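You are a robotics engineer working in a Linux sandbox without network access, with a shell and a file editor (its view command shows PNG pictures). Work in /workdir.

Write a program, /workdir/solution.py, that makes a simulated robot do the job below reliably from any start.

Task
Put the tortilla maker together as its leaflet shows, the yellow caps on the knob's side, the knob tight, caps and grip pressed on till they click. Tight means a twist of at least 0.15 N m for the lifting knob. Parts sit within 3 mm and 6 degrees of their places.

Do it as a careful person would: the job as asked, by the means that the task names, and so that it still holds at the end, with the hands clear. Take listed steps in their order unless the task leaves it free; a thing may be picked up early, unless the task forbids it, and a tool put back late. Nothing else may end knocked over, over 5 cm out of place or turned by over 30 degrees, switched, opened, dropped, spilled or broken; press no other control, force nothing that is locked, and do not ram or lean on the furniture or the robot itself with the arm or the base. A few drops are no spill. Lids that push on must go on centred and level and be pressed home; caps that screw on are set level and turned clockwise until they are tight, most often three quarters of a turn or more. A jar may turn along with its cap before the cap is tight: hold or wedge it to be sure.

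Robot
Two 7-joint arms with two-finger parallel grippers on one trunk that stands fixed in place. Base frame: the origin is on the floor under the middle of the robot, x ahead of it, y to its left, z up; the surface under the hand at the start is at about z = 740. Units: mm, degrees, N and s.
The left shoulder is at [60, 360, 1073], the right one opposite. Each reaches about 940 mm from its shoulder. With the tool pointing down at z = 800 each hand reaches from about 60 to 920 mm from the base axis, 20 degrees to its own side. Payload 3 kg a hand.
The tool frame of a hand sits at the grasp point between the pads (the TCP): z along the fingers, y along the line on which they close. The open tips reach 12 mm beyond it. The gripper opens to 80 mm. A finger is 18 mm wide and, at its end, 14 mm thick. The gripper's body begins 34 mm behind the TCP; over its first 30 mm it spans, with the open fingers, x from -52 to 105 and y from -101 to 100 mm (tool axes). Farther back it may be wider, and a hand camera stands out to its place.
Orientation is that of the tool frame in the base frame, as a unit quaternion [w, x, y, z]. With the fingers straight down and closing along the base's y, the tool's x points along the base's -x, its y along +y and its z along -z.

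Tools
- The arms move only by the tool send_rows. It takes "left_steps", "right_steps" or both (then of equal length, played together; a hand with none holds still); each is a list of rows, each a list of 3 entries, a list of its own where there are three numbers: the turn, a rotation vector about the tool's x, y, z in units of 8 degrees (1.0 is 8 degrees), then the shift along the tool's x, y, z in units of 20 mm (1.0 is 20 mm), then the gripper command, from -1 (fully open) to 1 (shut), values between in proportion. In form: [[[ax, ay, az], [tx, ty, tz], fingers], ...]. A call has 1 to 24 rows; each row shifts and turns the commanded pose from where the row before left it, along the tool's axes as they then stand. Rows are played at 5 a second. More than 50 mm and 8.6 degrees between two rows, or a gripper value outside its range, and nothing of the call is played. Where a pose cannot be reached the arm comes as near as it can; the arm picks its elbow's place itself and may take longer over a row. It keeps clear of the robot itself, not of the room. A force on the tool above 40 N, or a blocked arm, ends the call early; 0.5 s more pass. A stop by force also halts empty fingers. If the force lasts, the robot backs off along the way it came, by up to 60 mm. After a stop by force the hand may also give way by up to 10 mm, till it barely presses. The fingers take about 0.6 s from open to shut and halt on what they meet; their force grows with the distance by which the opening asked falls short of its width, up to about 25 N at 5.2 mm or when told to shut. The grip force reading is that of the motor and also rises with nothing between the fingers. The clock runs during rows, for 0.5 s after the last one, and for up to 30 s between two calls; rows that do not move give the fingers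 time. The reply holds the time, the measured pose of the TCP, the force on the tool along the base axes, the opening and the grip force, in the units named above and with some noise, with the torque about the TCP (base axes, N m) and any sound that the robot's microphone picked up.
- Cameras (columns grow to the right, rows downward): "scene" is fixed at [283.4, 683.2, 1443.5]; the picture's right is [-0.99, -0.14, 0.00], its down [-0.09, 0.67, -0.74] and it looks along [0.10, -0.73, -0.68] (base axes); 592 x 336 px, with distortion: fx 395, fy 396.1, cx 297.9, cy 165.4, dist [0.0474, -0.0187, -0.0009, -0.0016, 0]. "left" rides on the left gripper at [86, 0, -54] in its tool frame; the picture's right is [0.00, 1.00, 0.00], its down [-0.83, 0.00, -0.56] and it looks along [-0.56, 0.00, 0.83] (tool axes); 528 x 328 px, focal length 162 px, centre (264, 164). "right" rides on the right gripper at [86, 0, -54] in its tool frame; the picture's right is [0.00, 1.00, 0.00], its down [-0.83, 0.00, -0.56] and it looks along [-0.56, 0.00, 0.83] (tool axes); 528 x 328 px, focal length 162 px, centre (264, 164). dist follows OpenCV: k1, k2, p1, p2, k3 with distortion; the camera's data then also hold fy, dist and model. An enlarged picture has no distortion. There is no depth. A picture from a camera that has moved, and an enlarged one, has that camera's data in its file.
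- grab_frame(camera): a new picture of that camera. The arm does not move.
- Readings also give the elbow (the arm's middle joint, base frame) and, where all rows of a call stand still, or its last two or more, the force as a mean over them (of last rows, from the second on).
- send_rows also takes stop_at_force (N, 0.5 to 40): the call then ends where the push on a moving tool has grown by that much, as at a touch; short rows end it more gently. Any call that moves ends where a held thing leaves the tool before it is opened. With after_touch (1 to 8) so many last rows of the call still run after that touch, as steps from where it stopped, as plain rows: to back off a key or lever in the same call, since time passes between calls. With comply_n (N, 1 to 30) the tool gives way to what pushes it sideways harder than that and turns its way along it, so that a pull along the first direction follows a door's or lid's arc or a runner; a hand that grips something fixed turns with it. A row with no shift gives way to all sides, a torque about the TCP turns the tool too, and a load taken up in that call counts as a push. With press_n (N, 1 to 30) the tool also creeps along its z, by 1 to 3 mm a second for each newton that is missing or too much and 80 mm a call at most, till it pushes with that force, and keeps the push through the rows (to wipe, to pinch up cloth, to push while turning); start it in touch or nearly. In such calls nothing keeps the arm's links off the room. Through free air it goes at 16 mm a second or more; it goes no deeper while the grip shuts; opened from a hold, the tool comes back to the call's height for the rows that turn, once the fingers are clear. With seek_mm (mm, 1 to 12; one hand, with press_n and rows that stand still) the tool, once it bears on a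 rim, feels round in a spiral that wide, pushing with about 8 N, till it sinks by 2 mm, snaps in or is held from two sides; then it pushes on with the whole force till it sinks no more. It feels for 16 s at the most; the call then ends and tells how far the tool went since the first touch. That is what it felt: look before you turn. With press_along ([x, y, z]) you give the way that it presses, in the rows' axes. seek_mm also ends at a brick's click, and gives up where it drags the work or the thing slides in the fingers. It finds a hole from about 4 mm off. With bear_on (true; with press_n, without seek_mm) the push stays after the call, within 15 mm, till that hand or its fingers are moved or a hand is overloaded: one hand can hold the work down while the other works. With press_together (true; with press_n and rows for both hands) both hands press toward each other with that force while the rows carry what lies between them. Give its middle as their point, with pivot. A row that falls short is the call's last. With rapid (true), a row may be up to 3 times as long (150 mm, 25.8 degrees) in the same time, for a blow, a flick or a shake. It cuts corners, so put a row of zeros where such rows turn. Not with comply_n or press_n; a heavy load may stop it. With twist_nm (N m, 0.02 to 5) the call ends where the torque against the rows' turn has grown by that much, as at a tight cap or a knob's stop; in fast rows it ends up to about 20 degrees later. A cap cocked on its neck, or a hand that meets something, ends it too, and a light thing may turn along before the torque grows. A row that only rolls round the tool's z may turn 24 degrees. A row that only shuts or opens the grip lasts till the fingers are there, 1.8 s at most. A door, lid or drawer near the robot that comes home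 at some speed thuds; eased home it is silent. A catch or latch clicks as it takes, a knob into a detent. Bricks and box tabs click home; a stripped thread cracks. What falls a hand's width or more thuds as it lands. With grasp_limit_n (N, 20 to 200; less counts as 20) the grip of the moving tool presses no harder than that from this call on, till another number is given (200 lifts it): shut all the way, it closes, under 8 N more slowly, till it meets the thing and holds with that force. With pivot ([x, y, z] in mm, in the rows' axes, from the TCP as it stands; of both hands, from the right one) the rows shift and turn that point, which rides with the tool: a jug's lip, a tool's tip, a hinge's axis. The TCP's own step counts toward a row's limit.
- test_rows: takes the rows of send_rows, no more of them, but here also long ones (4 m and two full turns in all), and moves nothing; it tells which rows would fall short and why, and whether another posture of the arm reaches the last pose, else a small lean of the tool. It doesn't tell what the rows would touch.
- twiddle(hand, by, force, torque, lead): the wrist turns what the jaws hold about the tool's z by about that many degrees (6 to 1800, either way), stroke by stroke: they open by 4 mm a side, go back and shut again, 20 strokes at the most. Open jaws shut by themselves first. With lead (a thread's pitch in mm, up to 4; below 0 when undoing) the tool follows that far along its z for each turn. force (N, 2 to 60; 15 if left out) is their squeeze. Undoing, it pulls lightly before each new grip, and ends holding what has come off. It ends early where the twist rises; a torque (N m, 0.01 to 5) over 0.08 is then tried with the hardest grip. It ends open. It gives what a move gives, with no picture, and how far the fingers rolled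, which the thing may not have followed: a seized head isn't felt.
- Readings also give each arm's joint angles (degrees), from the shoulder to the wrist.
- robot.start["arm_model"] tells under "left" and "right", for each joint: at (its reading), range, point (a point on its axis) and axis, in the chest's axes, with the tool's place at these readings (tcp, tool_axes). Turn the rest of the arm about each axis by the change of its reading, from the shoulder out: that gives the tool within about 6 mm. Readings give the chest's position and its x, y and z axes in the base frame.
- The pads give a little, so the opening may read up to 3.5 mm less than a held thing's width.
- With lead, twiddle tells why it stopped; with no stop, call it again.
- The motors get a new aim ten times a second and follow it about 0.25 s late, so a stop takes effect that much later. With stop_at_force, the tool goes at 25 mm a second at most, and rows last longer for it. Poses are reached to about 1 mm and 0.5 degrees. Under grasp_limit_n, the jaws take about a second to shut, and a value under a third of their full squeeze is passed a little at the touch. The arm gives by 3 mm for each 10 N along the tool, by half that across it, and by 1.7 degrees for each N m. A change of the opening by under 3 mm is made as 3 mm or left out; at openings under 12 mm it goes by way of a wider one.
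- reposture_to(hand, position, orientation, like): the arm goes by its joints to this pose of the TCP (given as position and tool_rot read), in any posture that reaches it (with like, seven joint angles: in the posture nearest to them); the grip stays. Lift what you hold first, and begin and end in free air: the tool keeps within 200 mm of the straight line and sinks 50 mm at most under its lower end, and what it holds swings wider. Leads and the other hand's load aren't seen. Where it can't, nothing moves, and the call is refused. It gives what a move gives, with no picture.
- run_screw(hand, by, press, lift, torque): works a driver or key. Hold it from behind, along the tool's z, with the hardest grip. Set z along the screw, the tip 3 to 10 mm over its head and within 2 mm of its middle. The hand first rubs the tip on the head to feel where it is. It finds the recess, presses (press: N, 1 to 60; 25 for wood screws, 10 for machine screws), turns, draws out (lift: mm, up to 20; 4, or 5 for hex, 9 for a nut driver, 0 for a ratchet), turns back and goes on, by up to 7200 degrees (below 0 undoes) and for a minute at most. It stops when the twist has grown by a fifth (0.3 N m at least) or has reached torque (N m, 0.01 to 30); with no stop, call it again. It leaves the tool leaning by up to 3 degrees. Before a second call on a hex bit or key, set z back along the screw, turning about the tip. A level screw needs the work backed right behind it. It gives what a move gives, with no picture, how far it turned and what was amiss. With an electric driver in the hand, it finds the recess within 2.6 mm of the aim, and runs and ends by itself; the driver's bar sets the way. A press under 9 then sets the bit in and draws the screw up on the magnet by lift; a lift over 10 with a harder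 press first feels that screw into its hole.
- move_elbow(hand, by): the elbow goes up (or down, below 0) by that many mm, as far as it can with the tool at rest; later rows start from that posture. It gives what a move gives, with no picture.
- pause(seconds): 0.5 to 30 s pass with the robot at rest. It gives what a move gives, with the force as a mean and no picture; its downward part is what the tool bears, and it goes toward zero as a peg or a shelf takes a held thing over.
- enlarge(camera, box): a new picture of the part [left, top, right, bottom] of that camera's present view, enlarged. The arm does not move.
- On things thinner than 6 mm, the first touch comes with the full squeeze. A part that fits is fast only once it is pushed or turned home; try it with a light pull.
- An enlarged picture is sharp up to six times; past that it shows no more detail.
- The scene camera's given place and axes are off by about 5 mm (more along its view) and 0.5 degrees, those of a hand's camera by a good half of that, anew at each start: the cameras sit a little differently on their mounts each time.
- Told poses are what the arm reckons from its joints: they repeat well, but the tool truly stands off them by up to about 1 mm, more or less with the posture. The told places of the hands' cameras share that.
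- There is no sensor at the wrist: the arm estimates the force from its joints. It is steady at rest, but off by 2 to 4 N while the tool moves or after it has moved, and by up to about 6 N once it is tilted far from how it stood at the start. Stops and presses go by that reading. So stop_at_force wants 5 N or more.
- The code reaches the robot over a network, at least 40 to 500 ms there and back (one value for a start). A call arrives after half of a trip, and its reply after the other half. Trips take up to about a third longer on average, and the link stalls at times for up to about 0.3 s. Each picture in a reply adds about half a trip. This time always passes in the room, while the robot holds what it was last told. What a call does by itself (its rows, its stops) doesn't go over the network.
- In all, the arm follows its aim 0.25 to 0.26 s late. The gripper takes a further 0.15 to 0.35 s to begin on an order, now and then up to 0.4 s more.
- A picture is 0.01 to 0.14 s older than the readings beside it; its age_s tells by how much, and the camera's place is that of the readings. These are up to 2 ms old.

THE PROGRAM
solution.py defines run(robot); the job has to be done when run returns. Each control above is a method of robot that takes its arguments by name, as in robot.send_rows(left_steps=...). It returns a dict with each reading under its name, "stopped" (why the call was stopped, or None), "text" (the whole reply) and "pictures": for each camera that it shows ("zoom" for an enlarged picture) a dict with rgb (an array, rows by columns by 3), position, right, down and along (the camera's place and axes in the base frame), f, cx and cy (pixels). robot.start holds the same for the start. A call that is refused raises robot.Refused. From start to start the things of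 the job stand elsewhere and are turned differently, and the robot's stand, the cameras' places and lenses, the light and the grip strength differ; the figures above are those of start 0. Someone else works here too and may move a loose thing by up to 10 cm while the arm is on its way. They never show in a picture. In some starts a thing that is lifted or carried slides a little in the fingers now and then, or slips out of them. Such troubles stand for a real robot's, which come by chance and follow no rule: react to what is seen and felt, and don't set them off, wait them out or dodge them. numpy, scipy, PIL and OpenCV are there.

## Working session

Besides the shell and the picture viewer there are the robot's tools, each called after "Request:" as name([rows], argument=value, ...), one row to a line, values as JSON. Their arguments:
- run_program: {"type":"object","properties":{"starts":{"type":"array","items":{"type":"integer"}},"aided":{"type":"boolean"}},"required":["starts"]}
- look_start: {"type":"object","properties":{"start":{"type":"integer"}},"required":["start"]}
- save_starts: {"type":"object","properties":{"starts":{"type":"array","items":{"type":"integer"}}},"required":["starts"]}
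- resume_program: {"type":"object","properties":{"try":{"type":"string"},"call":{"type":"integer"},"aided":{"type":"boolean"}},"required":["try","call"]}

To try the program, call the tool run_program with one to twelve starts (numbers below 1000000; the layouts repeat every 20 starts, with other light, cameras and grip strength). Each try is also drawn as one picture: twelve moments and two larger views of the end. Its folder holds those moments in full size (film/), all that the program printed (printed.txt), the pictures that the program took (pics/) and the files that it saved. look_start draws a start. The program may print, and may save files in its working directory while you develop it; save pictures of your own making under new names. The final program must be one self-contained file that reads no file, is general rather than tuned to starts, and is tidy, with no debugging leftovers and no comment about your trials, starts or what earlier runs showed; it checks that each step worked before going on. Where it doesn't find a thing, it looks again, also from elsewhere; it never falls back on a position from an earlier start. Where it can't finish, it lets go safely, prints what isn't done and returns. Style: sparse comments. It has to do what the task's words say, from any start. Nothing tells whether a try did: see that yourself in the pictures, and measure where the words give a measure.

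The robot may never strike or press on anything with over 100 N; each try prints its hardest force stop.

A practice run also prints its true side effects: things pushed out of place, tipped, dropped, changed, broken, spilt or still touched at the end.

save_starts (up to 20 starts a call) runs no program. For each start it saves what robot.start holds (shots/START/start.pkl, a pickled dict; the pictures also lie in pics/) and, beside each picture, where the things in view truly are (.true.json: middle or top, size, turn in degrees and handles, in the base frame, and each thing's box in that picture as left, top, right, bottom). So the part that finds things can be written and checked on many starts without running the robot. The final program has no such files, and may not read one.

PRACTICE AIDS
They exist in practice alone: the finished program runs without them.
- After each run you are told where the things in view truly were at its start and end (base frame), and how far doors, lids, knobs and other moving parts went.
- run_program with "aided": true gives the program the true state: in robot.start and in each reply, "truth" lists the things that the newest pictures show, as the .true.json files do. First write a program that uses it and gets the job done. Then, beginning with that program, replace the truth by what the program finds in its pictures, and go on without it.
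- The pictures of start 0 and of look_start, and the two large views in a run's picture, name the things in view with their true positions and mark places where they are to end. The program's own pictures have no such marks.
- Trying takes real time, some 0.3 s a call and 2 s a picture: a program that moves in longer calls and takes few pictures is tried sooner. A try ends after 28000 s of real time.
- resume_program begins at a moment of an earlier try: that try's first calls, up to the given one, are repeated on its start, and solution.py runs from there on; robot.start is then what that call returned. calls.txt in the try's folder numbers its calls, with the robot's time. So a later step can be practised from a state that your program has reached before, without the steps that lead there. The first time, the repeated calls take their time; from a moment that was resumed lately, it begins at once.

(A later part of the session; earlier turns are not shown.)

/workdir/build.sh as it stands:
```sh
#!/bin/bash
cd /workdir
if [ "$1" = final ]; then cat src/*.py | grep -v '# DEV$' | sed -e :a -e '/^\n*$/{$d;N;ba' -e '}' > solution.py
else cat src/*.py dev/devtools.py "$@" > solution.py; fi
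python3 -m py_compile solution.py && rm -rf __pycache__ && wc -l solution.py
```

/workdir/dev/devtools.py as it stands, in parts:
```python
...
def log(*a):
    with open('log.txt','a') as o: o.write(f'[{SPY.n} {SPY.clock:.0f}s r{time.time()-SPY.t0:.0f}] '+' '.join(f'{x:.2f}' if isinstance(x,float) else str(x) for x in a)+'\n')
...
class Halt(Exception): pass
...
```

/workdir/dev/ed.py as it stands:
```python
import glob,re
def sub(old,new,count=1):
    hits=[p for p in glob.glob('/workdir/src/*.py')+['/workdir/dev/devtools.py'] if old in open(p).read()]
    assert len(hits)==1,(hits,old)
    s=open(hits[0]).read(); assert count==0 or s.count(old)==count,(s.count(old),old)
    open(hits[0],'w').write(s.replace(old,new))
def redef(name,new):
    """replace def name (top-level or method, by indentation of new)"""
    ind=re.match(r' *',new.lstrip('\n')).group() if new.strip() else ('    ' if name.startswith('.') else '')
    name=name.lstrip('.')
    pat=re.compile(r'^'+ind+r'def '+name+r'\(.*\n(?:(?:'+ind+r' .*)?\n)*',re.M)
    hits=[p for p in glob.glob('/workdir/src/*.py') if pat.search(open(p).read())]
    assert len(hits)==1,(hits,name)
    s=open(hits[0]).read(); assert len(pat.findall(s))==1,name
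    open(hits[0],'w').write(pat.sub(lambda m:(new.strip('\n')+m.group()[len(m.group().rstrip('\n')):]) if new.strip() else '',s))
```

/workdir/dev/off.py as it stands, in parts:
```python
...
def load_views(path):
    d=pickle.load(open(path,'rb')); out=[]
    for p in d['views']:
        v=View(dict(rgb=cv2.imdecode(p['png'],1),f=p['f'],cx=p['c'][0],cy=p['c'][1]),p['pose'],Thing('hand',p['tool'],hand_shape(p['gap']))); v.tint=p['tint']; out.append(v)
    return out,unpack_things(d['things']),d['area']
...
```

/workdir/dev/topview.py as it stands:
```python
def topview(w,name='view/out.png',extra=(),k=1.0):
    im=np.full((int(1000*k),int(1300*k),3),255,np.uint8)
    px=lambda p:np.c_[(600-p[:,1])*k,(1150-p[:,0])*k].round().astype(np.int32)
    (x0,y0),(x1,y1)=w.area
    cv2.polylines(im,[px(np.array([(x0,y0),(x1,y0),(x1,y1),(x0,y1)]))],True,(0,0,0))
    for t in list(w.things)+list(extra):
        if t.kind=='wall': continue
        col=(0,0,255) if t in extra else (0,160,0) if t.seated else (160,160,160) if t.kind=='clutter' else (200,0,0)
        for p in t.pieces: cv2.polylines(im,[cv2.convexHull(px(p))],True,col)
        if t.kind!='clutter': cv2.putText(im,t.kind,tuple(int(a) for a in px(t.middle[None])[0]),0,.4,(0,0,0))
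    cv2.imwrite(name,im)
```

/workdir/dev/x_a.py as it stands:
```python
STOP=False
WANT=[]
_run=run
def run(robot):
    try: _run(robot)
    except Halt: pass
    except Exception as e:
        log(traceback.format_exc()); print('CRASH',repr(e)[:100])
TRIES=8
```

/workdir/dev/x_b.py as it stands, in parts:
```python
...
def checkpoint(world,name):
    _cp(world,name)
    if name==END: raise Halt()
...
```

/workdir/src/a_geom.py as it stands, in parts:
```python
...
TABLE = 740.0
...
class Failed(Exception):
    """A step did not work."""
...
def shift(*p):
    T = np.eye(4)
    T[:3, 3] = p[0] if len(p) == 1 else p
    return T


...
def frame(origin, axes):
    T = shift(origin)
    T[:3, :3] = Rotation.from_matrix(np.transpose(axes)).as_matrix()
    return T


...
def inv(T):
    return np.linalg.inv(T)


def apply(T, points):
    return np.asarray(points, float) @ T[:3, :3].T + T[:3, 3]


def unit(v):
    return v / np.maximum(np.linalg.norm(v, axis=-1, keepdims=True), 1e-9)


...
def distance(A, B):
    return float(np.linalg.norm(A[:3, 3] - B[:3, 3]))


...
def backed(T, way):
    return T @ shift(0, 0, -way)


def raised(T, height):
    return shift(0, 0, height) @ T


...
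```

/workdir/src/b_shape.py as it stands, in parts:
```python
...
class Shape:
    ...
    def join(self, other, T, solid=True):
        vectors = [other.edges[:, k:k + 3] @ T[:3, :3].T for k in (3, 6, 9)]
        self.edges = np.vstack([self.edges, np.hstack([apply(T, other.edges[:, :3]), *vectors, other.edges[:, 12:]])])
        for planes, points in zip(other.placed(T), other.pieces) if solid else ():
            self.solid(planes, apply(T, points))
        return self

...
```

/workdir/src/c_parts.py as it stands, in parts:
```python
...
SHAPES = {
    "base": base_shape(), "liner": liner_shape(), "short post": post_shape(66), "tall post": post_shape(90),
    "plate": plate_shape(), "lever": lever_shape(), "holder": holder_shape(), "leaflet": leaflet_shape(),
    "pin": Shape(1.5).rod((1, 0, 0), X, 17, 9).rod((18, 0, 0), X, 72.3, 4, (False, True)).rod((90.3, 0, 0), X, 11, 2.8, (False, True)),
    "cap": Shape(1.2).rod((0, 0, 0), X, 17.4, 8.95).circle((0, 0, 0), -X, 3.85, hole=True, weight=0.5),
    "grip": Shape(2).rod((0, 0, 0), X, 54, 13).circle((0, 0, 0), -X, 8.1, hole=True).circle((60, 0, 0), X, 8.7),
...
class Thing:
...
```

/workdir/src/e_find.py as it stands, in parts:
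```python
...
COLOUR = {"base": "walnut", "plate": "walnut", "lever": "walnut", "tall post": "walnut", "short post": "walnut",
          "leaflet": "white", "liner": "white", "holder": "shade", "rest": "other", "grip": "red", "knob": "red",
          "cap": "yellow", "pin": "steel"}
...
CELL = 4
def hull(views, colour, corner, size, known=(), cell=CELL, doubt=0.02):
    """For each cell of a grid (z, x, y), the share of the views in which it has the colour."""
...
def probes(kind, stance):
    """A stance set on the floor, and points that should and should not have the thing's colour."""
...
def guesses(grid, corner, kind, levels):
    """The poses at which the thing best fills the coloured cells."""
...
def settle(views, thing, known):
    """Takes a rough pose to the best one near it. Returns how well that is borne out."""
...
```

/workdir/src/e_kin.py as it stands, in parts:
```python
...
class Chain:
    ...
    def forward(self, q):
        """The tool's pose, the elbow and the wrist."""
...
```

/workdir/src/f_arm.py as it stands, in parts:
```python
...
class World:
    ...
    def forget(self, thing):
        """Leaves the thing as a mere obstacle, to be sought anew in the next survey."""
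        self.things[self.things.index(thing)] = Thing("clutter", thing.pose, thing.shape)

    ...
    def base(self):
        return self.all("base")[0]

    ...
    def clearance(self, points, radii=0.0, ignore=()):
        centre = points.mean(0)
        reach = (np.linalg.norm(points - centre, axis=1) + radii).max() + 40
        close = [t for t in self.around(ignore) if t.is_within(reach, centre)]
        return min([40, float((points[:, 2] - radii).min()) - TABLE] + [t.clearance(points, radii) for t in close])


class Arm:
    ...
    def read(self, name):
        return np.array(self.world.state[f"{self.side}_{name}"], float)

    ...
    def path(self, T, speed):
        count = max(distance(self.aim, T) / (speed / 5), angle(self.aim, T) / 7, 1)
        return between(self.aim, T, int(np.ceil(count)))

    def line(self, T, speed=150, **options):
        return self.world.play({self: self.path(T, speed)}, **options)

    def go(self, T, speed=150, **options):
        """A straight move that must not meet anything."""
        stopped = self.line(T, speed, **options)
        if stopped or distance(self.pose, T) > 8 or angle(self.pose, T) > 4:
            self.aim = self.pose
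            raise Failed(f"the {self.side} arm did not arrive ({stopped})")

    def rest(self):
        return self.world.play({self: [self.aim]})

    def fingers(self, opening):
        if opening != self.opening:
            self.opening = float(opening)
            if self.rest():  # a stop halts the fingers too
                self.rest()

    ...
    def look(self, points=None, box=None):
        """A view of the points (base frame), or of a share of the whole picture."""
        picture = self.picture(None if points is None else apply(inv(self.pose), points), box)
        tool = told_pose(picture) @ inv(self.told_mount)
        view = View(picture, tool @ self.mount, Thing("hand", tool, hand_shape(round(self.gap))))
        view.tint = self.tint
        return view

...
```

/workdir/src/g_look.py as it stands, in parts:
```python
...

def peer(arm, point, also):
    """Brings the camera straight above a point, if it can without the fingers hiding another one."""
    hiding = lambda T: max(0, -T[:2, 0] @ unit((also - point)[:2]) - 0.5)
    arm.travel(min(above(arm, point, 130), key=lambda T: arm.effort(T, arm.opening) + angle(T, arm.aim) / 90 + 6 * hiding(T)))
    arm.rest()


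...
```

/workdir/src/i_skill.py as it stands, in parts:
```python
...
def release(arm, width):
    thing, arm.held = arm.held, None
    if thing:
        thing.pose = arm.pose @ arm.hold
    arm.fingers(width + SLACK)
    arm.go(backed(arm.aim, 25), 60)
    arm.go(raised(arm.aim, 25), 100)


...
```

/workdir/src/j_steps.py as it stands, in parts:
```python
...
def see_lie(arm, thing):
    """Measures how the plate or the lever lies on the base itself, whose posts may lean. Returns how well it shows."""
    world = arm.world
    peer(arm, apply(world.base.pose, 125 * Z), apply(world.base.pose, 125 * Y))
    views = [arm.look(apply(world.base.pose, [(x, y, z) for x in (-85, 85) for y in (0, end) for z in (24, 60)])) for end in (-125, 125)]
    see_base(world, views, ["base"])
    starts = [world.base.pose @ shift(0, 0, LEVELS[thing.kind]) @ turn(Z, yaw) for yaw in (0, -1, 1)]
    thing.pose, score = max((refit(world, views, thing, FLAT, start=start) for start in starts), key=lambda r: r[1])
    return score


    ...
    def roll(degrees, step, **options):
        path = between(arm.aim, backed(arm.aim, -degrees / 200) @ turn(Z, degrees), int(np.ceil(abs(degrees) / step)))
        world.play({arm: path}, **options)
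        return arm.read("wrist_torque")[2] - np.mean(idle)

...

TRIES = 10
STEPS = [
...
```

View /workdir/view/out.png

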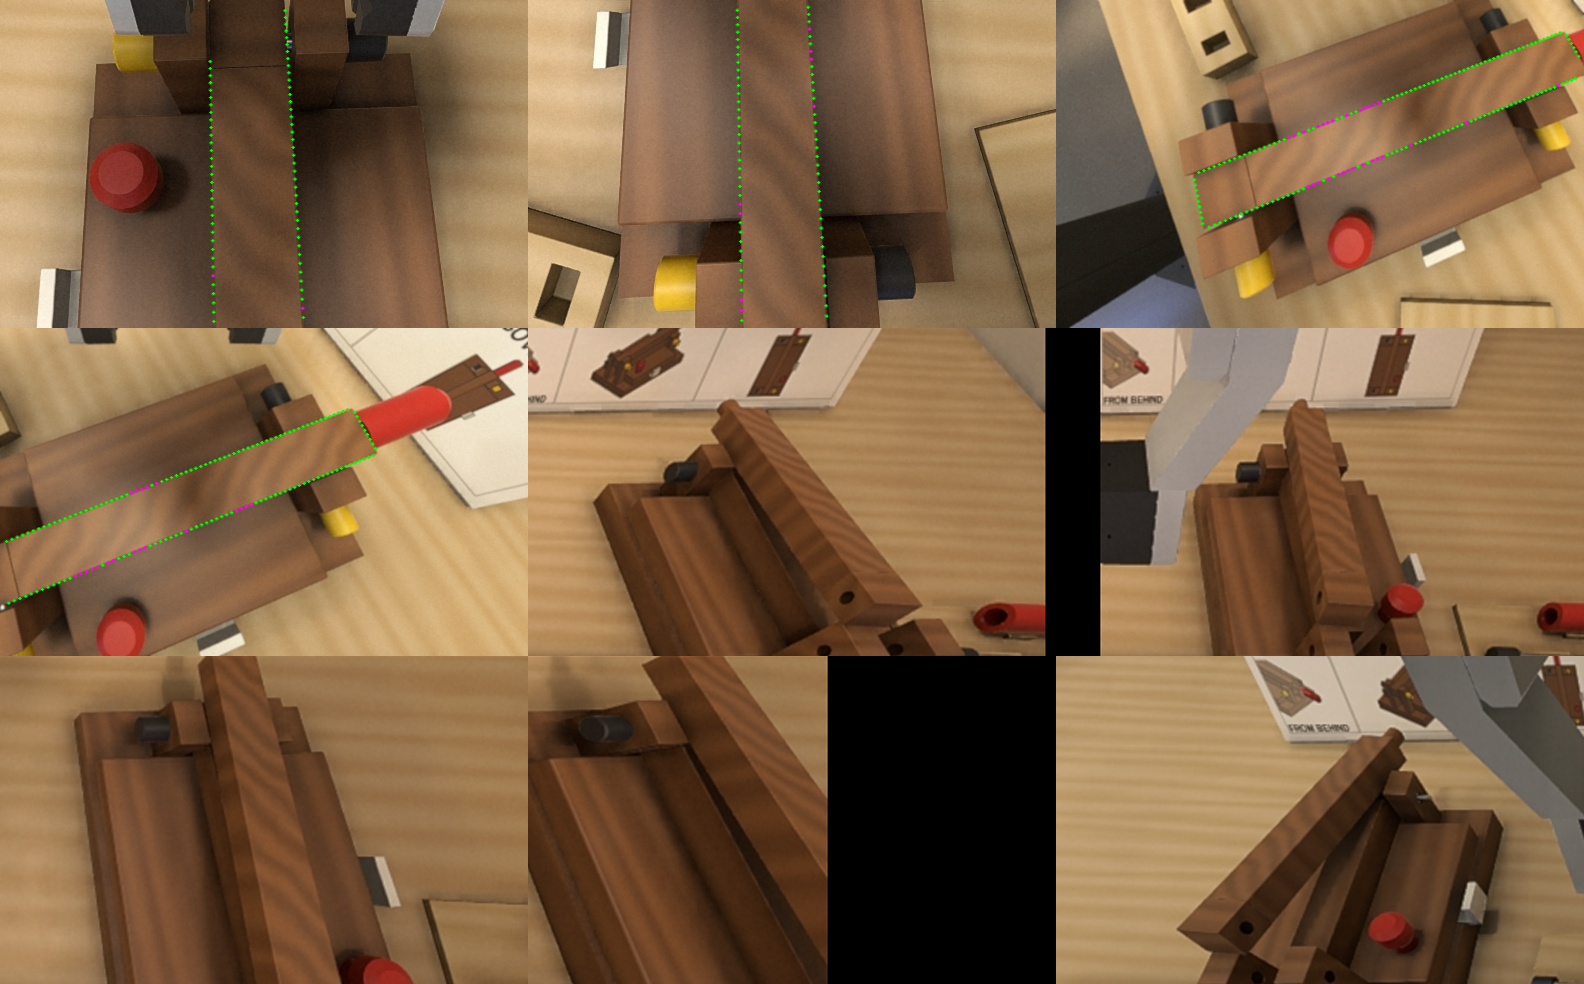

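```bash
cd /workdir && python3 - <<'E'
import re,glob,collections
c=collections.Counter()
for f in sorted(glob.glob('runs/04[1-9]*/log.txt')):
    s=open(f).read()
    for m in re.finditer(r"FAILED Failed\('the ([a-z ]+) slipped.*?\n(.*?)Failed: ",s,re.S):
        fn=re.findall(r', in (\w+)',m.group(2)); c[' '.join(x for x in fn[2:-1] if x not in('play','line','fetch'))]+=1
print(c)
E
sed -n '/knob slipped/,$p' runs/049_start223/log.txt | grep -E "found|rake|FAILED|take|advance" | cut -c1-170 | head -24; echo; grep -B6 -A16 "FAILED.*right arm did not" runs/049_start226/log.txt | grep -v "~~\|\^^" | cut -c1-200 | head -24;  grep -B6 -A26 "FAILED.*left arm did not" runs/049_start226/log.txt runs/049_start222/log.txt -h| grep -v "~~\|\^^\|File" | cut -c1-170
```

```text
Counter({'take go': 10, 'travel swing': 5, 'travel go': 3, 'retire put_away set_down travel swing': 2, 'set_down travel go': 1, 'push_fit travel swing': 1, 'take rest': 1, 'push_fit take go': 1, 'push_fit set_down travel go': 1})
[427 644s r1014] FAILED Failed('the knob slipped out of the fingers') 
[482 702s r1074] found ['knob'] knob [637.68 -17.42 753.59] 0.75
[482 702s r1117] rake knob [637.68 -17.42 753.59] [-15.   0.   0.] False left [663.35 -17.42 755.46] [  0. 168.  -0.]
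[486 742s r1140] advance [ -0.  -0. -30.] moved [ -0.2   0.2 -30.2] left -0.20 [-1.4 -1.   1.7] False
[489 746s r1144] FAILED Failed('no way to bring the knob to its place') 
[542 804s r1206] found ['knob'] knob [621.65 -18.14 754.01] 0.77
[542 804s r1248] rake knob [621.65 -18.14 754.01] [ 3.88 14.49  0.  ] False left [611.8  -54.92 756.15] [ 23.49 178.46  -0.  ]
[545 842s r1271] advance [ -0.  -0. -30.] moved [  0.3   0.2 -29.6] left 0.40 [ 1.1 -1.6  0. ] False
[548 846s r1275] FAILED Failed('no way to bring the knob to its place') 
[601 904s r1338] found ['knob'] knob [630.85  -8.38 752.91] 0.83
[601 904s r1390] rake knob [630.85  -8.38 752.91] [ 0. 15.  0.] False left [630.85 -47.22 756.  ] [  0. 180.  -0.]
[603 940s r1413] advance [ -0.  -0. -30.] moved [ -0.2   0.9 -29.9] left 0.10 [-0.5 -0.1 -0.2] False
[606 945s r1416] FAILED Failed('no way to bring the knob to its place') 
[659 1001s r1473] found ['knob'] knob [629.74   0.91 752.91] 0.73
[659 1001s r1536] rake knob [629.74   0.91 752.91] [-28.98   7.76   0.  ] False left [656.31  -6.21 755.76] [ 21.94 166.65  -2.31]
[662 1039s r1558] advance [ -0.  -0. -30.] moved [ -0.1   0.6 -30.5] left -0.50 [ 1.9 -1.4  1.7] False
[665 1044s r1562] FAILED Failed('no way to bring the knob to its place') 
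[718 1099s r1620] found ['knob'] knob [602.72  10.6  752.91] 0.80
[718 1099s r1631] take knob left [602.72  10.6  752.91] 13.97 [-166.3     0.     68.88]
[725 1122s r1647] advance [  7.04   9.69 -21.94] moved [  6.8   9.7 -22. ] left 0.01 [ 0.4 -0.9 -0.9] False
[735 1137s r1667] advance [-0.  -0.  -7.5] moved [ 0.2 -0.2 -7.3] left 0.20 [1.1 1.5 0.6] False
[738 1141s r1685] take knob right [492.14  56.8  753.03] 4.27 [  0. 180.   0.]
[744 1165s r1702] FAILED Failed('the knob does not lie as it did') 
      take(thing, grasp)

[665 824s r1492] CHECKPOINT 11
[669 830s r1498] true_up plate 0.85 [2.47 0.81 0.  ] [-2.03 -0.72  0.  ]
[669 830s r1498] take plate right [492.92 -62.04 785.09] 2.22 [127.28 127.28  -0.  ]
[673 837s r1503] advance [  0.  -0. -25.] moved [  0.1   0.3 -24. ] left 1.00 [-0.7  0.3  0.2] False
[674 838s r1505] closed 29.90 24.9 [-0.6  0.1  1.1]
[677 841s r1516]   > send_rows stopped in row 1 (right hand): the force on the tool passed its limit at 40 N (the readings are from after the stop);  is now the 
[677 841s r1516] FAILED Failed('the right arm did not arrive (stopped in row 1 (right hand): the force on the tool passed its limit at 40 N (the readings are from after the s 
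  Traceback (most recent call last):
    File "solution.py", line 2307, in persist
      step(world, *arguments)
    File "solution.py", line 1939, in true_up
      nudge(arm, world.base.pose @ seat @ shift(along * Y) @ grasp.tool)
    File "solution.py", line 1895, in nudge
      arm.go(shift(arm.aim[:3, 3] + 0.7 * way) @ turn(Z, 0.8 * twist) @ shift(-arm.aim[:3, 3]) @ arm.aim, 15, stop_at_force=10)
    File "solution.py", line 1026, in go
      raise Failed(f"the {self.side} arm did not arrive ({stopped})")
  <run_path>.Failed: the right arm did not arrive (stopped in row 1 (right hand): the force on the tool passed its limit at 40 N (the readings are from after the stop); the commanded pose is now the m
  
[677 841s r1516] CHECKPOINT f677
[733 886s r1572] follow_base 0.61 0.39 0.44
[921 1134s r2020] squeeze [ 7.54 10.11] 7.60 [2.4 7.5 3.5]
[922 1135s r2024] squeeze [14.22 14.92] 7.90 [ 1.1 14.2  5.1]
[923 1136s r2029] squeeze [16.82 16.83] 8.19 [ 1.3 16.8  5.9]
[924 1137s r2033] squeeze [18.63 22.44] 9.39 [ 1.8 18.6  5.3]
[925 1138s r2037]   > send_rows heard: snap
[925 1138s r2037] squeeze [19.13 25.93] 10.30 [ 2.3 19.1  5.4]
[928 1143s r2050] FAILED Failed('the left arm did not arrive (None)') 
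  Traceback (most recent call last):
  <run_path>.Failed: the left arm did not arrive (None)
  
[928 1143s r2050] CHECKPOINT f928
[986 1191s r2100] follow_base 0.64 3.41 1.45
[986 1191s r2100] CHECKPOINT 15
[986 1191s r2133] take cap right [ 402.89 -387.37  754.5 ] 9.47 [-127.28  127.28    0.  ]
[991 1220s r2150] inspect cap [(1.0, 64), (1.0, 64)] [ 1.19 -0.95 -0.05] 0.12
[993 1223s r2152] advance [  0.  -0. -25.] moved [ -0.1  -0.4 -24.9] left 0.10 [-0.8  0.4 -0.5] False
[994 1225s r2154] closed 17.70 25.2 [-0.7  0.3 -0.5]
[1005 1241s r2187] advance [-0.  -0.  -7.5] moved [-0.3 -0.2 -6.6] left 0.90 [-1.3 -1.4  2.5] False
[1008 1245s r2194] take cap left [537.59 133.83 748.23] 5.28 [-180.    0.    0.]
--
[211 311s r520] align short post daim [  0.81   1.02 -15.61] 0.29 hold [-16.42  -0.07  56.53] base [664.87 -50.37 738.88] [ -0.17   0.2  -89.47]
[216 316s r531] align short post daim [-0.78  0.18 -0.49] 0.12 hold [-15.38   0.09  56.12] base [665.17 -50.33 738.82] [ -0.07   0.11 -89.48]
[218 321s r540]   > send_rows stopped in row 7 (left hand): the force on the tool changed by as much as was asked;  now lies on the row's line, as far along as 
[218 321s r540] advance [ -0.  -0. -23.] moved [ 0.  -0.1 -6.5] left 16.50 [1.6 1.1 1.7] True
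[219 339s r592]   > send_rows the left tool went since the first touch: [-4.4, 3.0, 0.0]
[219 339s r592] press {'seek_mm': 2} moved [ -4.5   3.  -13.8] [ 6.4 -3.9  9.5] the left tool went since the first touch: [-4.4, 3.0, 0.0]
[221 342s r596] FAILED Failed('the left arm did not arrive (None)') 
  Traceback (most recent call last):
  <run_path>.Failed: the left arm did not arrive (None)
  
[221 342s r596] CHECKPOINT f221
[276 402s r647] follow_base 0.86 3.46 0.56
[276 402s r648] CHECKPOINT 3
[276 402s r650] take short post right [764.47 -21.26 779.64] 1.34 [-127.28  127.28    0.  ]
[280 414s r657] advance [ -0.05   0.01 -25.  ] moved [ -0.1   0.  -24.8] left 0.20 [-0.1 -1.1  0.7] False
[281 415s r659] closed 19.90 38.2 [-0.1 -1.3  0.5]
[282 417s r665] advance [-31.9  -0.   -0. ] moved [-29.5  -0.2   1.6] left 2.40 [ 6.2 -1.2  2.6] False
[287 423s r671] CHECKPOINT 4
[287 423s r680] take short post right [446.9 193.4 772.5] 2.68 [  0. 180.   0.]
[292 434s r687]    weak fit fit_0292_022_short 0.35
[292 434s r687] inspect short post [(0.84, 152), (0.35, 166)] [ 0.63 -0.93  0.  ] 0.24
[294 438s r689] advance [  0.  -0. -25.] moved [  0.    0.1 -24.9] left 0.10 [-0.2 -1.4  0.5] False
```

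```bash
cd /workdir && cat > dev/raw.py <<'E'
import re,sys
run,side,a,b=sys.argv[1:5]; s=open(f'/workdir/runs/{run}/raw.txt').read()
for blk in re.split(r'^(?=#\d+ )',s,flags=re.M):
    m=re.match(r'#(\d+) (\w+)',blk)
    if m and int(a)<=int(m.group(1))<=int(b) and m.group(2)!='enlarge':
        L=blk.split('\n'); print(re.sub(r'(\.\d\d)\d+(e-\d+)?',lambda m:'.0' if m.group(2) else m.group(1),L[0])[:230])
        print('   ',' '.join(l.replace(side+'_','') for l in L[1:] if l.startswith((side+'_','clock')) and 'elbow' not in l and 'torque' not in l), [l[:200] for l in L[1:] if l and not l.startswith(('left_','right_','clock','chest'))])
E
python3 dev/raw.py 049_start226 right 674 680; python3 dev/raw.py 049_start226 left 925 930; python3 dev/raw.py 049_start222 left 218 222
```

```text
#674 send_rows {}
    clock: 838.5 position: [505.5, -62.5, 798.9] tool_rot: [-0.001, 0.024, 1.0, -0.001] force: [-0.6, 0.1, 1.1] mean force: [-0.64, 0.46, 1.04] finger_gap: 29.9 grasp_force: 24.9 joint angles: [34.3, 26.1, -0.5, 129.3, 0.4, 24.8, 36.2] ["right joints allow a turn about the tool's z of: [120.0, -290.0]"]
#675 send_rows {'stop_at_force': 10}
    clock: 839.5 position: [505.6, -62.4, 798.9] tool_rot: [-0.001, 0.016, 1.0, 0.0] force: [-0.6, 0.3, 1.3] finger_gap: 29.9 grasp_force: 25.3 joint angles: [34.0, 26.1, -0.2, 129.3, 0.3, 24.7, 35.3] ["right joints allow a turn about the tool's z of: [120.0, -280.0]"]
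#676 send_rows {'stop_at_force': 10}
    clock: 840.3 position: [506.2, -62.7, 798.6] tool_rot: [-0.001, 0.01, 1.0, 0.0] force: [-1.9, 0.2, 0.6] finger_gap: 29.9 grasp_force: 25.3 joint angles: [33.8, 26.1, -0.1, 129.2, 0.2, 24.7, 34.7] ["right joints allow a turn about the tool's z of: [120.0, -280.0]"]
#677 send_rows {'stop_at_force': 10}
    clock: 841.4 position: [505.7, -63.1, 797.1] tool_rot: [-0.002, 0.007, 1.0, 0.001] force: [-0.5, 0.1, 0.7] finger_gap: 29.9 grasp_force: 24.7 joint angles: [33.5, 26.3, 0.1, 129.3, 0.3, 24.6, 34.2] ["right joints allow a turn about the tool's z of: [120.0, -280.0]", 'stops so far: 1, the hardest at 40 N', 'stopped in row 1 (right hand): the force on the tool passed its limit at 40 N (the readings are from after the stop); the commanded pose is now the measured one']
#678 send_rows {}
    clock: 842.2 position: [505.8, -63.1, 797.2] tool_rot: [-0.002, 0.007, 1.0, 0.001] force: [-0.6, -0.1, 0.8] finger_gap: 29.9 grasp_force: 24.6 joint angles: [33.6, 26.3, 0.1, 129.2, 0.3, 24.6, 34.2] ["left joints allow a turn about the tool's z of: [270.0, -180.0]", 'stops so far: 1, the hardest at 40 N']
#679 send_rows {}
    clock: 843.8 position: [505.7, -63.0, 798.7] tool_rot: [0.0, 0.007, 1.0, 0.0] force: [0.6, 0.6, -0.5] finger_gap: 29.9 grasp_force: 25.3 joint angles: [33.8, 26.0, -0.1, 129.4, 0.1, 24.6, 34.4] ["right joints allow a turn about the tool's z of: [120.0, -280.0]", 'stops so far: 1, the hardest at 40 N']
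#680 send_rows {}
    clock: 845.8 position: [505.7, -63.1, 798.3] tool_rot: [0.0, 0.007, 1.0, 0.0] force: [-1.1, 1.1, 1.3] mean force: [-0.11, 0.8, -1.35] finger_gap: 38.0 grasp_force: 0.0 joint angles: [33.7, 26.1, -0.1, 129.3, 0.1, 24.6, 34.4] ["right joints allow a turn about the tool's z of: [120.0, -280.0]", 'stops so far: 1, the hardest at 40 N']
#925 send_rows {}
    clock: 1138.3 position: [406.0, -9.4, 801.5] tool_rot: [-0.004, 0.71, 0.704, 0.003] force: [2.3, 19.1, 5.4] finger_gap: 17.5 grasp_force: 24.6 joint angles: [17.3, 25.8, 26.4, 133.9, -27.3, 25.7, -24.2] ["left joints allow a turn about the tool's z of: [210.0, -40.0]", "right joints allow a turn about the tool's z of: [0.0, -200.0]", 'heard: snap', 'stops so far: 1, the hardest at 40 N']
#926 send_rows {}
    clock: 1139.9 position: [405.6, -4.6, 801.8] tool_rot: [-0.001, 0.712, 0.702, 0.001] force: [3.2, -5.5, 0.7] finger_gap: 17.5 grasp_force: 24.8 joint angles: [16.6, 25.2, 26.5, 134.9, -27.3, 24.8, -24.8] ["left joints allow a turn about the tool's z of: [210.0, -100.0]", "right joints allow a turn about the tool's z of: [50.0, -200.0]", 'stops so far: 1, the hardest at 40 N']
#927 send_rows {}
    clock: 1141.9 position: [405.5, -4.9, 801.7] tool_rot: [-0.001, 0.712, 0.702, 0.001] force: [2.2, 0.0, 1.7] mean force: [2.35, -0.25, 1.75] finger_gap: 24.4 grasp_force: 0.1 joint angles: [16.7, 25.3, 26.5, 134.9, -27.3, 24.8, -24.7] ["left joints allow a turn about the tool's z of: [210.0, -100.0]", 'stops so far: 1, the hardest at 40 N']
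#928 send_rows {}
    clock: 1143.1 position: [406.5, -1.4, 826.3] tool_rot: [-0.005, 0.709, 0.705, 0.002] force: [0.5, -0.5, 1.3] finger_gap: 24.4 grasp_force: 0.1 joint angles: [14.0, 21.5, 29.6, 135.8, -23.3, 27.9, -27.4] ["left joints allow a turn about the tool's z of: [210.0, -90.0]", 'stops so far: 1, the hardest at 40 N']
#929 send_rows {}
    clock: 1143.9 position: [406.4, -1.6, 826.1] tool_rot: [-0.005, 0.709, 0.705, 0.002] force: [0.6, -0.4, 1.2] mean force: [0.55, -0.39, 1.32] finger_gap: 24.4 grasp_force: 0.1 joint angles: [14.1, 21.5, 29.6, 135.7, -23.4, 27.9, -27.4] ["left joints allow a turn about the tool's z of: [210.0, -90.0]", 'stops so far: 1, the hardest at 40 N']
#930 send_rows {}
    clock: 1145.2 position: [406.4, -2.5, 851.7] tool_rot: [-0.005, 0.709, 0.705, 0.002] force: [1.5, -1.5, 1.4] finger_gap: 24.4 grasp_force: 0.1 joint angles: [12.0, 17.7, 32.5, 136.2, -19.2, 30.7, -30.2] ["left joints allow a turn about the tool's z of: [90.0, -140.0]", 'stops so far: 1, the hardest at 40 N']
#218 send_rows {'stop_at_force': 7}
    clock: 320.7 position: [768.4, -23.6, 818.2] tool_rot: [-0.002, 0.992, 0.005, 0.13] force: [1.6, 1.1, 1.7] finger_gap: 19.9 grasp_force: 37.7 joint angles: [27.9, 60.1, 2.3, 65.8, -14.1, 42.0, -141.1] ["left joints allow a turn about the tool's z of: [80.0, -290.0]", "stopped in row 7 (left hand): the force on the tool changed by as much as was asked; the commanded pose now lies on the row's line, as far along as the tool got"]
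#219 send_rows {'press_n': 15, 'press_along': [-0.25, 0.00, 0.96], 'seek_mm': 2}
    clock: 339.0 position: [763.9, -20.6, 804.4] tool_rot: [0.004, 0.991, 0.005, 0.133] force: [6.4, -3.9, 9.5] mean force: [-1.63, 0.36, 8.71] finger_gap: 19.9 grasp_force: 38.2 joint angles: [26.7, 60.1, 3.6, 68.3, -16.0, 39.0, -139.8] ["left joints allow a turn about the tool's z of: [80.0, -290.0]", 'the left tool went since the first touch: [-4.4, 3.0, 0.0]']
#220 send_rows {}
    clock: 340.8 position: [763.8, -20.5, 804.3] tool_rot: [0.004, 0.991, 0.005, 0.133] force: [-0.2, 0.6, 1.8] mean force: [-0.09, 0.48, 2.01] finger_gap: 27.9 grasp_force: 0.0 joint angles: [26.7, 60.1, 3.7, 68.3, -16.1, 39.0, -139.8] ["left joints allow a turn about the tool's z of: [80.0, -290.0]"]
#221 send_rows {}
    clock: 342.2 position: [755.0, -17.5, 821.1] tool_rot: [-0.002, 0.992, -0.004, 0.126] force: [0.5, 1.0, 1.3] finger_gap: 27.9 grasp_force: 0.1 joint angles: [26.5, 56.6, 4.2, 71.9, -16.4, 40.0, -140.5] ["left joints allow a turn about the tool's z of: [80.0, -290.0]"]
#222 send_rows {}
    clock: 343.3 position: [755.0, -17.7, 821.1] tool_rot: [-0.002, 0.992, -0.004, 0.126] force: [0.4, 1.0, 1.4] mean force: [0.41, 0.98, 1.44] finger_gap: 27.9 grasp_force: 0.0 joint angles: [26.5, 56.6, 4.2, 71.8, -16.4, 40.0, -140.5] ["left joints allow a turn about the tool's z of: [80.0, -290.0]"]
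```

```bash
cd /workdir && ls dev; sed -n '1,23p;37,100p' dev/devtools.py
```

```text
cal.pkl
cal2.pkl
common.py
devtools.py
dims.py
ed.py
f.sh
film.py
final_v1.py
final_v2.py
fw.py
layouts.py
lg.sh
lib0.py
lint.py
mont.py
off.py
pics.py
pins.py
places.py
plan.py
planall.sh
raw.py
rw.sh
score.py
spy.py
sv.py
t1.py
t10.py
t11.py
t12.py
t13.py
t14.py
t15.py
t16.py
t2.py
t3.py
t4.py
t5.py
t6.py
t7.py
t8.py
t9.py
tools_at.py
topview.py
want.txt
x_a.py
x_b.py
x_cap.py
x_knob.py
x_s.py
x_survey.py
import pickle, os, time, traceback, re
np.set_printoptions(precision=2,suppress=True,linewidth=250)
class Spy:
    def __init__(self, robot):
        global SPY; SPY=self
        self._r=robot; self.start=robot.start; self.Refused=robot.Refused; self.truths=[robot.start.get('truth')]; self.n=0; self.last=robot.start; self.t0=time.time(); self.clock=0
    def __getattr__(self,name):
        f=getattr(self._r,name)
        def g(**k):
            self.n+=1
            try: r=f(**k)
            except self.Refused as e:
                log('REFUSED',name,str(e)[:200]); raise
            self.last=r; self.clock=r.get('clock',self.clock)
            if r.get('pictures'): self.truths.append(r.get('truth'))
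            elif brief(r): log('  >',name,brief(r))
            with open('raw.txt','a') as o: o.write(f"#{self.n} {name} { {a:b for a,b in k.items() if 'steps' not in a} }\n{r['text']}\n")
            return r
        return g
def brief(r):
    return ' | '.join(l for l in r['text'].split('\n') if l and not re.match(r'(left_|right_|chest|clock|.* joints allow|stops so far)',l))[:300].replace('the commanded pose','')[:130]
def log(*a):
    with open('log.txt','a') as o: o.write(f'[{SPY.n} {SPY.clock:.0f}s r{time.time()-SPY.t0:.0f}] '+' '.join(f'{x:.2f}' if isinstance(x,float) else str(x) for x in a)+'\n')
def unpack_things(items):
    out=[]
    for k,p,s,d in items:
        sh=None
        if d: sh=Shape(); sh.__dict__.update(d); sh.size=np.linalg.norm(sh.hi-sh.lo); sh.is_large=True
        t=Thing(k,frame(p[:3,3],p[:3,:3].T),sh); t.seated=s; out.append(t)
    return out
def dump_views(world,views):
    pickle.dump(dict(views=pack(views),things=pack_things(world.things),area=world.area),open(f'views_{SPY.n}.pkl','wb'))
NSHOW=[0]
def show(world,views,thing,T,score,screens):
    NSHOW[0]+=1
    ims=[draw(v,[(thing.shape,T)],screens) for v in views[-3:]]
    im=np.hstack(ims); cv2.putText(im,f'{SPY.n} {thing.kind} {score:.2f}',(3,320),0,.5,(255,255,0),1)
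    name=f'fit_{SPY.n:04d}_{NSHOW[0]:03d}_{thing.kind[:5]}'
    cv2.imwrite(name+'.jpg',im)
    if score<0.65: log('   weak fit',name,score)
def checkpoint(world,name):
    log('CHECKPOINT',name)
    pickle.dump(dict(things=pack_things(world.things),area=world.area,n=SPY.n,heights=world.heights,arms={h:dict(mount=a.mount,told_mount=a.told_mount,tint=a.tint,opening=a.opening,aim=a.aim) for h,a in world.arms.items()},
        state={k:v for k,v in world.state.items() if k not in ('pictures','truth')},held={h:(world.things.index(a.held),a.hold,a.entry) for h,a in world.arms.items() if a.held in world.things},
        start={k:v for k,v in SPY.start.items()}),open(f'cp_{name}.pkl','wb'))
def find_cp(robot):
    """the newest checkpoint whose stored readings match this start"""
    import glob
    if robot.start.get('clock',0)<1: return None
    key=np.r_[robot.start['left_position'],robot.start['right_position']]
    best=None
    for run,k in WANT:
        f=f'/workdir/runs/{run}/cp_{k}.pkl'
        d=pickle.load(open(f,'rb'))
        e=np.abs(np.r_[d['arms']['left']['aim'][:3,3],d['arms']['right']['aim'][:3,3]]-key).max()
        if best is None or e<best[0]: best=(e,run,k)
    return best[1:]
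class Halt(Exception): pass
SKIP=False
def failed(world,e,attempt):
    log('FAILED',repr(e)[:150],'\n  '+traceback.format_exc().replace('\n','\n  ')); print(SPY.n,str(e)[:60])
    checkpoint(world,f'f{SPY.n}')
    if STOP and not any(k in str(e) for k in ('moved','slipped','differently')): raise Halt()
def dev_robot(robot):
    global CP
    robot=Spy(robot); r=find_cp(robot); CP=None
    if r:
        d=pickle.load(open(f'/workdir/runs/{r[0]}/cp_{r[1]}.pkl','rb')); CP=(r,d)
        robot.start={**d['start'],**{k:v for k,v in robot.start.items() if k not in ('pictures','arm_model')}}; robot.n=d['n']
    return robot
def dev_restore(w):
    if not CP: return list(STEPS)
    r,d=CP; w.things=unpack_things(d['things']); w.area=d['area']; w.heights=d.get('heights',[739.2])
    for h,a in w.arms.items(): a.__dict__.update(d['arms'][h]); a.aim=frame(a.aim[:3,3],a.aim[:3,:3].T)
    return list(STEPS[r[1]:])
```

```bash
cd /workdir && grep -n "def motion" -A6 src/a_geom.py; cat > /tmp/t.py <<'E'
exec(open('dev/off.py').read())
np.set_printoptions(precision=2,suppress=True)
def nestle(grid, corner, kind, T):
    """Shifts and tilts the pose till the thing best fills the coloured cells."""
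    shape, rng = SHAPES[kind], np.random.default_rng(0)
    pose, inner, outer = probes(kind, 0)
    points = apply(inv(pose), np.vstack([inner, outer]))
    weights = np.r_[np.full(len(inner), 1 / len(inner)), np.full(len(outer), -0.6 / len(outer))]
    half=(shape.hi-shape.lo)/2; radii=np.sqrt(half@half-half**2)
    sigma=np.r_[1,1,1,np.minimum(60/radii,1.5)]
    for spread in (14, 10, 7, 5, 3, 2):
        v=rng.normal(size=(600,6))*sigma*spread; v[0]=0
        moves = np.tile(np.eye(4), (len(v), 1, 1))
        moves[:, :3, :3], moves[:, :3, 3] = Rotation.from_rotvec(v[:, 3:], degrees=True).as_matrix(), v[:, :3]
        poses=T@shift(shape.middle)@moves@shift(-shape.middle)
        cells=((points@poses[:,:3,:3].transpose(0,2,1)+poses[:,None,:3,3]-corner)/CELL).round().astype(int).clip(0,np.roll(grid.shape,-1)-1)
        score=grid[cells[...,2],cells[...,0],cells[...,1]]@weights
        T=poses[score.argmax()]
    return score.max(),T
for f in sorted(glob.glob('runs/049_start222/views*'),key=os.path.getmtime)[-3:]:
    views,things,area=load_views(f); kind='lever'; known=things
    corner = np.r_[area[0], TABLE + CELL / 2]
    grid = hull(views, COLOUR[kind], corner, (np.r_[area[1] - area[0], 140] // CELL).astype(int).tolist(), known)
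    for fill,T in guesses(grid,corner,kind,(6,22,44,64))[:4]:
        s,U=nestle(grid,corner,kind,T); th=Thing(kind,U); m=th.middle
        sc=settle(views,th,known)
        print(round(fill,2),Thing(kind,T).middle,T[:3,1],'->',round(s,2),m,U[:3,1],U[:3,2],'->',round(sc,2),th.middle)
E
python3 /tmp/t.py
```

```text
41:def motion(v):
42-    """Pose from three shifts (mm) and a rotation vector (degrees)."""
43-    T = turn(v[3:6], 1.0)
44-    T[:3, 3] = v[:3]
45-    return T
46-
47-
0.43 [ 976.17 -192.23  773.  ] [-0.99  0.1   0.  ] -> 0.5 [ 997.42 -191.62  766.84] [-1.    0.08  0.  ] [-0.01 -0.1   0.99] -> 0.22 [1011.69 -188.59  765.67]
0.43 [691.93 -23.33 819.  ] [ 0.95 -0.31  0.  ] -> 0.63 [668.17 -42.98 836.9 ] [ 0.98 -0.09 -0.16] [ 0.09 -0.51  0.85] -> 0.43 [671.91 -39.25 836.37]
0.42 [934.   -90.18 773.  ] [0. 1. 0.] -> 0.46 [932.37 -87.87 770.94] [-0.13  0.99 -0.  ] [-0.77 -0.1   0.63] -> 0.0 [ 914.64 -104.26  770.94]
0.41 [688.02 -16.82 815.  ] [-0.93  0.37  0.  ] -> 0.54 [654.79 -25.39 826.92] [-0.96  0.28  0.02] [-0.12 -0.48  0.87] -> 0.24 [661.48 -37.24 826.92]
0.45 [976.17 -40.23 757.  ] [-0.99  0.1   0.  ] -> 0.55 [1028.25  -44.18  751.86] [-1.    0.    0.01] [ 0.01 -0.12  0.99] -> 0.0 [1013.36  -50.31  751.86]
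0.42 [934.   -90.18 773.  ] [0. 1. 0.] -> 0.46 [938.36 -90.   771.3 ] [-0.  1.  0.] [-0.27 -0.    0.96] -> 0.0 [ 925.42 -105.07  771.3 ]
0.42 [960.17 -40.23 757.  ] [-0.99  0.1   0.  ] -> 0.5 [993.39 -40.44 757.37] [-0.99  0.16  0.07] [-0.06 -0.67  0.74] -> 0.0 [1009.56  -28.3   757.37]
0.42 [691.93 -23.33 819.  ] [ 0.95 -0.31  0.  ] -> 0.48 [668.69 -26.05 827.17] [ 0.96 -0.27 -0.02] [-0.23 -0.86  0.46] -> 0.24 [663.42 -37.2  827.17]
0.46 [691.89 -72.53 815.  ] [0.97 0.24 0.  ] -> 0.53 [685.2  -72.62 816.75] [0.97 0.24 0.05] [-0.19  0.6   0.78] -> 0.0 [689.8  -69.09 816.75]
0.45 [683.93 -23.33 819.  ] [ 0.95 -0.31  0.  ] -> 0.53 [669.3  -32.73 830.55] [ 0.97 -0.24 -0.05] [-0.15 -0.77  0.62] -> 0.23 [666.43 -38.97 830.55]
0.43 [664.07  -8.67 815.  ] [-0.95  0.31  0.  ] -> 0.55 [666.19 -22.84 824.98] [-0.97  0.24  0.03] [0.17 0.59 0.79] -> 0.18 [663.35 -22.69 824.98]
0.43 [699.98 -23.18 815.  ] [ 0.93 -0.37  0.  ] -> 0.58 [680.47 -25.46 824.76] [ 0.97 -0.25 -0.04] [0.19 0.63 0.75] -> 0.17 [671.12 -28.74 824.76]
```

```bash
cd /workdir && cat > /tmp/e.py <<'E'
from ed import *
sub('''    arm.go(backed(arm.aim, 25), 60)
    arm.go(raised(arm.aim, 25), 100)''','''    if stopped := arm.line(backed(arm.aim, 25), 60):
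        raise Failed(f"the {arm.side} hand is caught ({stopped})")
    arm.aim = arm.pose
    arm.go(raised(arm.aim, 25), 100)''')
sub('''    peer(arm, apply(world.base.pose, 125 * Z), apply(world.base.pose, 125 * Y))
    views = [arm.look(apply(world.base.pose, [(x, y, z) for x in (-85, 85) for y in (0, end) for z in (24, 60)])) for end in (-125, 125)]
''','''    peer(arm, *apply(world.base.pose, [125 * Z, 125 * Y, -125 * Y]))
    views = [arm.look(apply(world.base.pose, [(-90, y, 24), (90, y, 24), (0, y, 98), (0, 0, 24)])) for y in (-130, 130)]
''')
sub('''def peer(arm, point, also):
    """Brings the camera straight above a point, if it can without the fingers hiding another one."""
    hiding = lambda T: max(0, -T[:2, 0] @ unit((also - point)[:2]) - 0.5)''','''def peer(arm, point, *others):
    """Brings the camera straight above a point, if it can without the fingers hiding the others."""
    hiding = lambda T: sum(max(0, -T[:2, 0] @ unit((other - point)[:2]) - 0.5) for other in others)''')
sub('TRIES = 10','TRIES = 12')
E
PYTHONPATH=dev python3 /tmp/e.py
cat > dev/x_drop.py <<'E'

import inspect as _ins
TRIES=9
_swing=Arm.swing; DROPPED={}; RNG=[None]; MISS=[0]; EARLY=[None]
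def swing(self,T,q):
    w=self.world
    if RNG[0] is None:
        RNG[0]=np.random.default_rng(int(time.time()*1000)%2**31)
    rng=RNG[0]; stack=_ins.stack(0)
    if self.held and stack[1].function=='travel' and stack[2].function=='fetch' and q is stack[1].frame.f_locals['stops'][-1]:
        key=(self.held.kind,len(w.assembly))
        if DROPPED.get(key,0)<DROPS.get(self.held.kind,0):
            DROPPED[key]=DROPPED.get(key,0)+1
            now=self.read('joint angles'); d=distance(self.aim,T); f=1-min(1,rng.uniform(5,130)/max(d,1))
            m=now+(q-now)*f; _swing(self,self.chain.forward(m)[0],m)
            thing,self.held=self.held,None; thing.pose=self.pose@self.hold
            log('DROP',thing.kind,apply(inv(w.base.pose),thing.middle))
            self.fingers(self.gap+10); self.rest(); self.fingers(0); self.aim=self.pose
            if min(t.clearance(thing.points) for t in w.assembly) > 0: w.forget(thing)
            raise Failed(f"drop")
    _swing(self,T,q)
Arm.swing=swing
_dump=dump_views
def dump_views(world,views):
    _dump(world,views)
    tr={}
    for t in SPY.truths[-32:]:
        for x in t or []: tr[str(x.get('name')),str(x.get('middle'))]=x
    pickle.dump(list(tr.values()),open(f'truth_{SPY.n}.pkl','wb'))
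def failed(world,e,attempt):
    log('FAILED',repr(e)[:150],'' if str(e)=='drop' else '\n  '+traceback.format_exc().replace('\n','\n  '))
    checkpoint(world,f'f{SPY.n}')
    MISS[0]=MISS[0]+1 if 'nowhere' in str(e) else 0
    if MISS[0]>=3: raise Halt()
_print=print
def print(*a):
    if ': drop.' not in str(a[0]): _print(str(a[0]).replace('Setback with the ','')[:70],*a[1:])
E
echo "DROPS={k:1 for k in GRASPS}" > /tmp/drops.py; ./build.sh dev/x_a.py dev/x_drop.py /tmp/drops.py; df -h . | tail -1
```

```text
2468 solution.py
/dev/vda        252G   15G   68G  18% /
```

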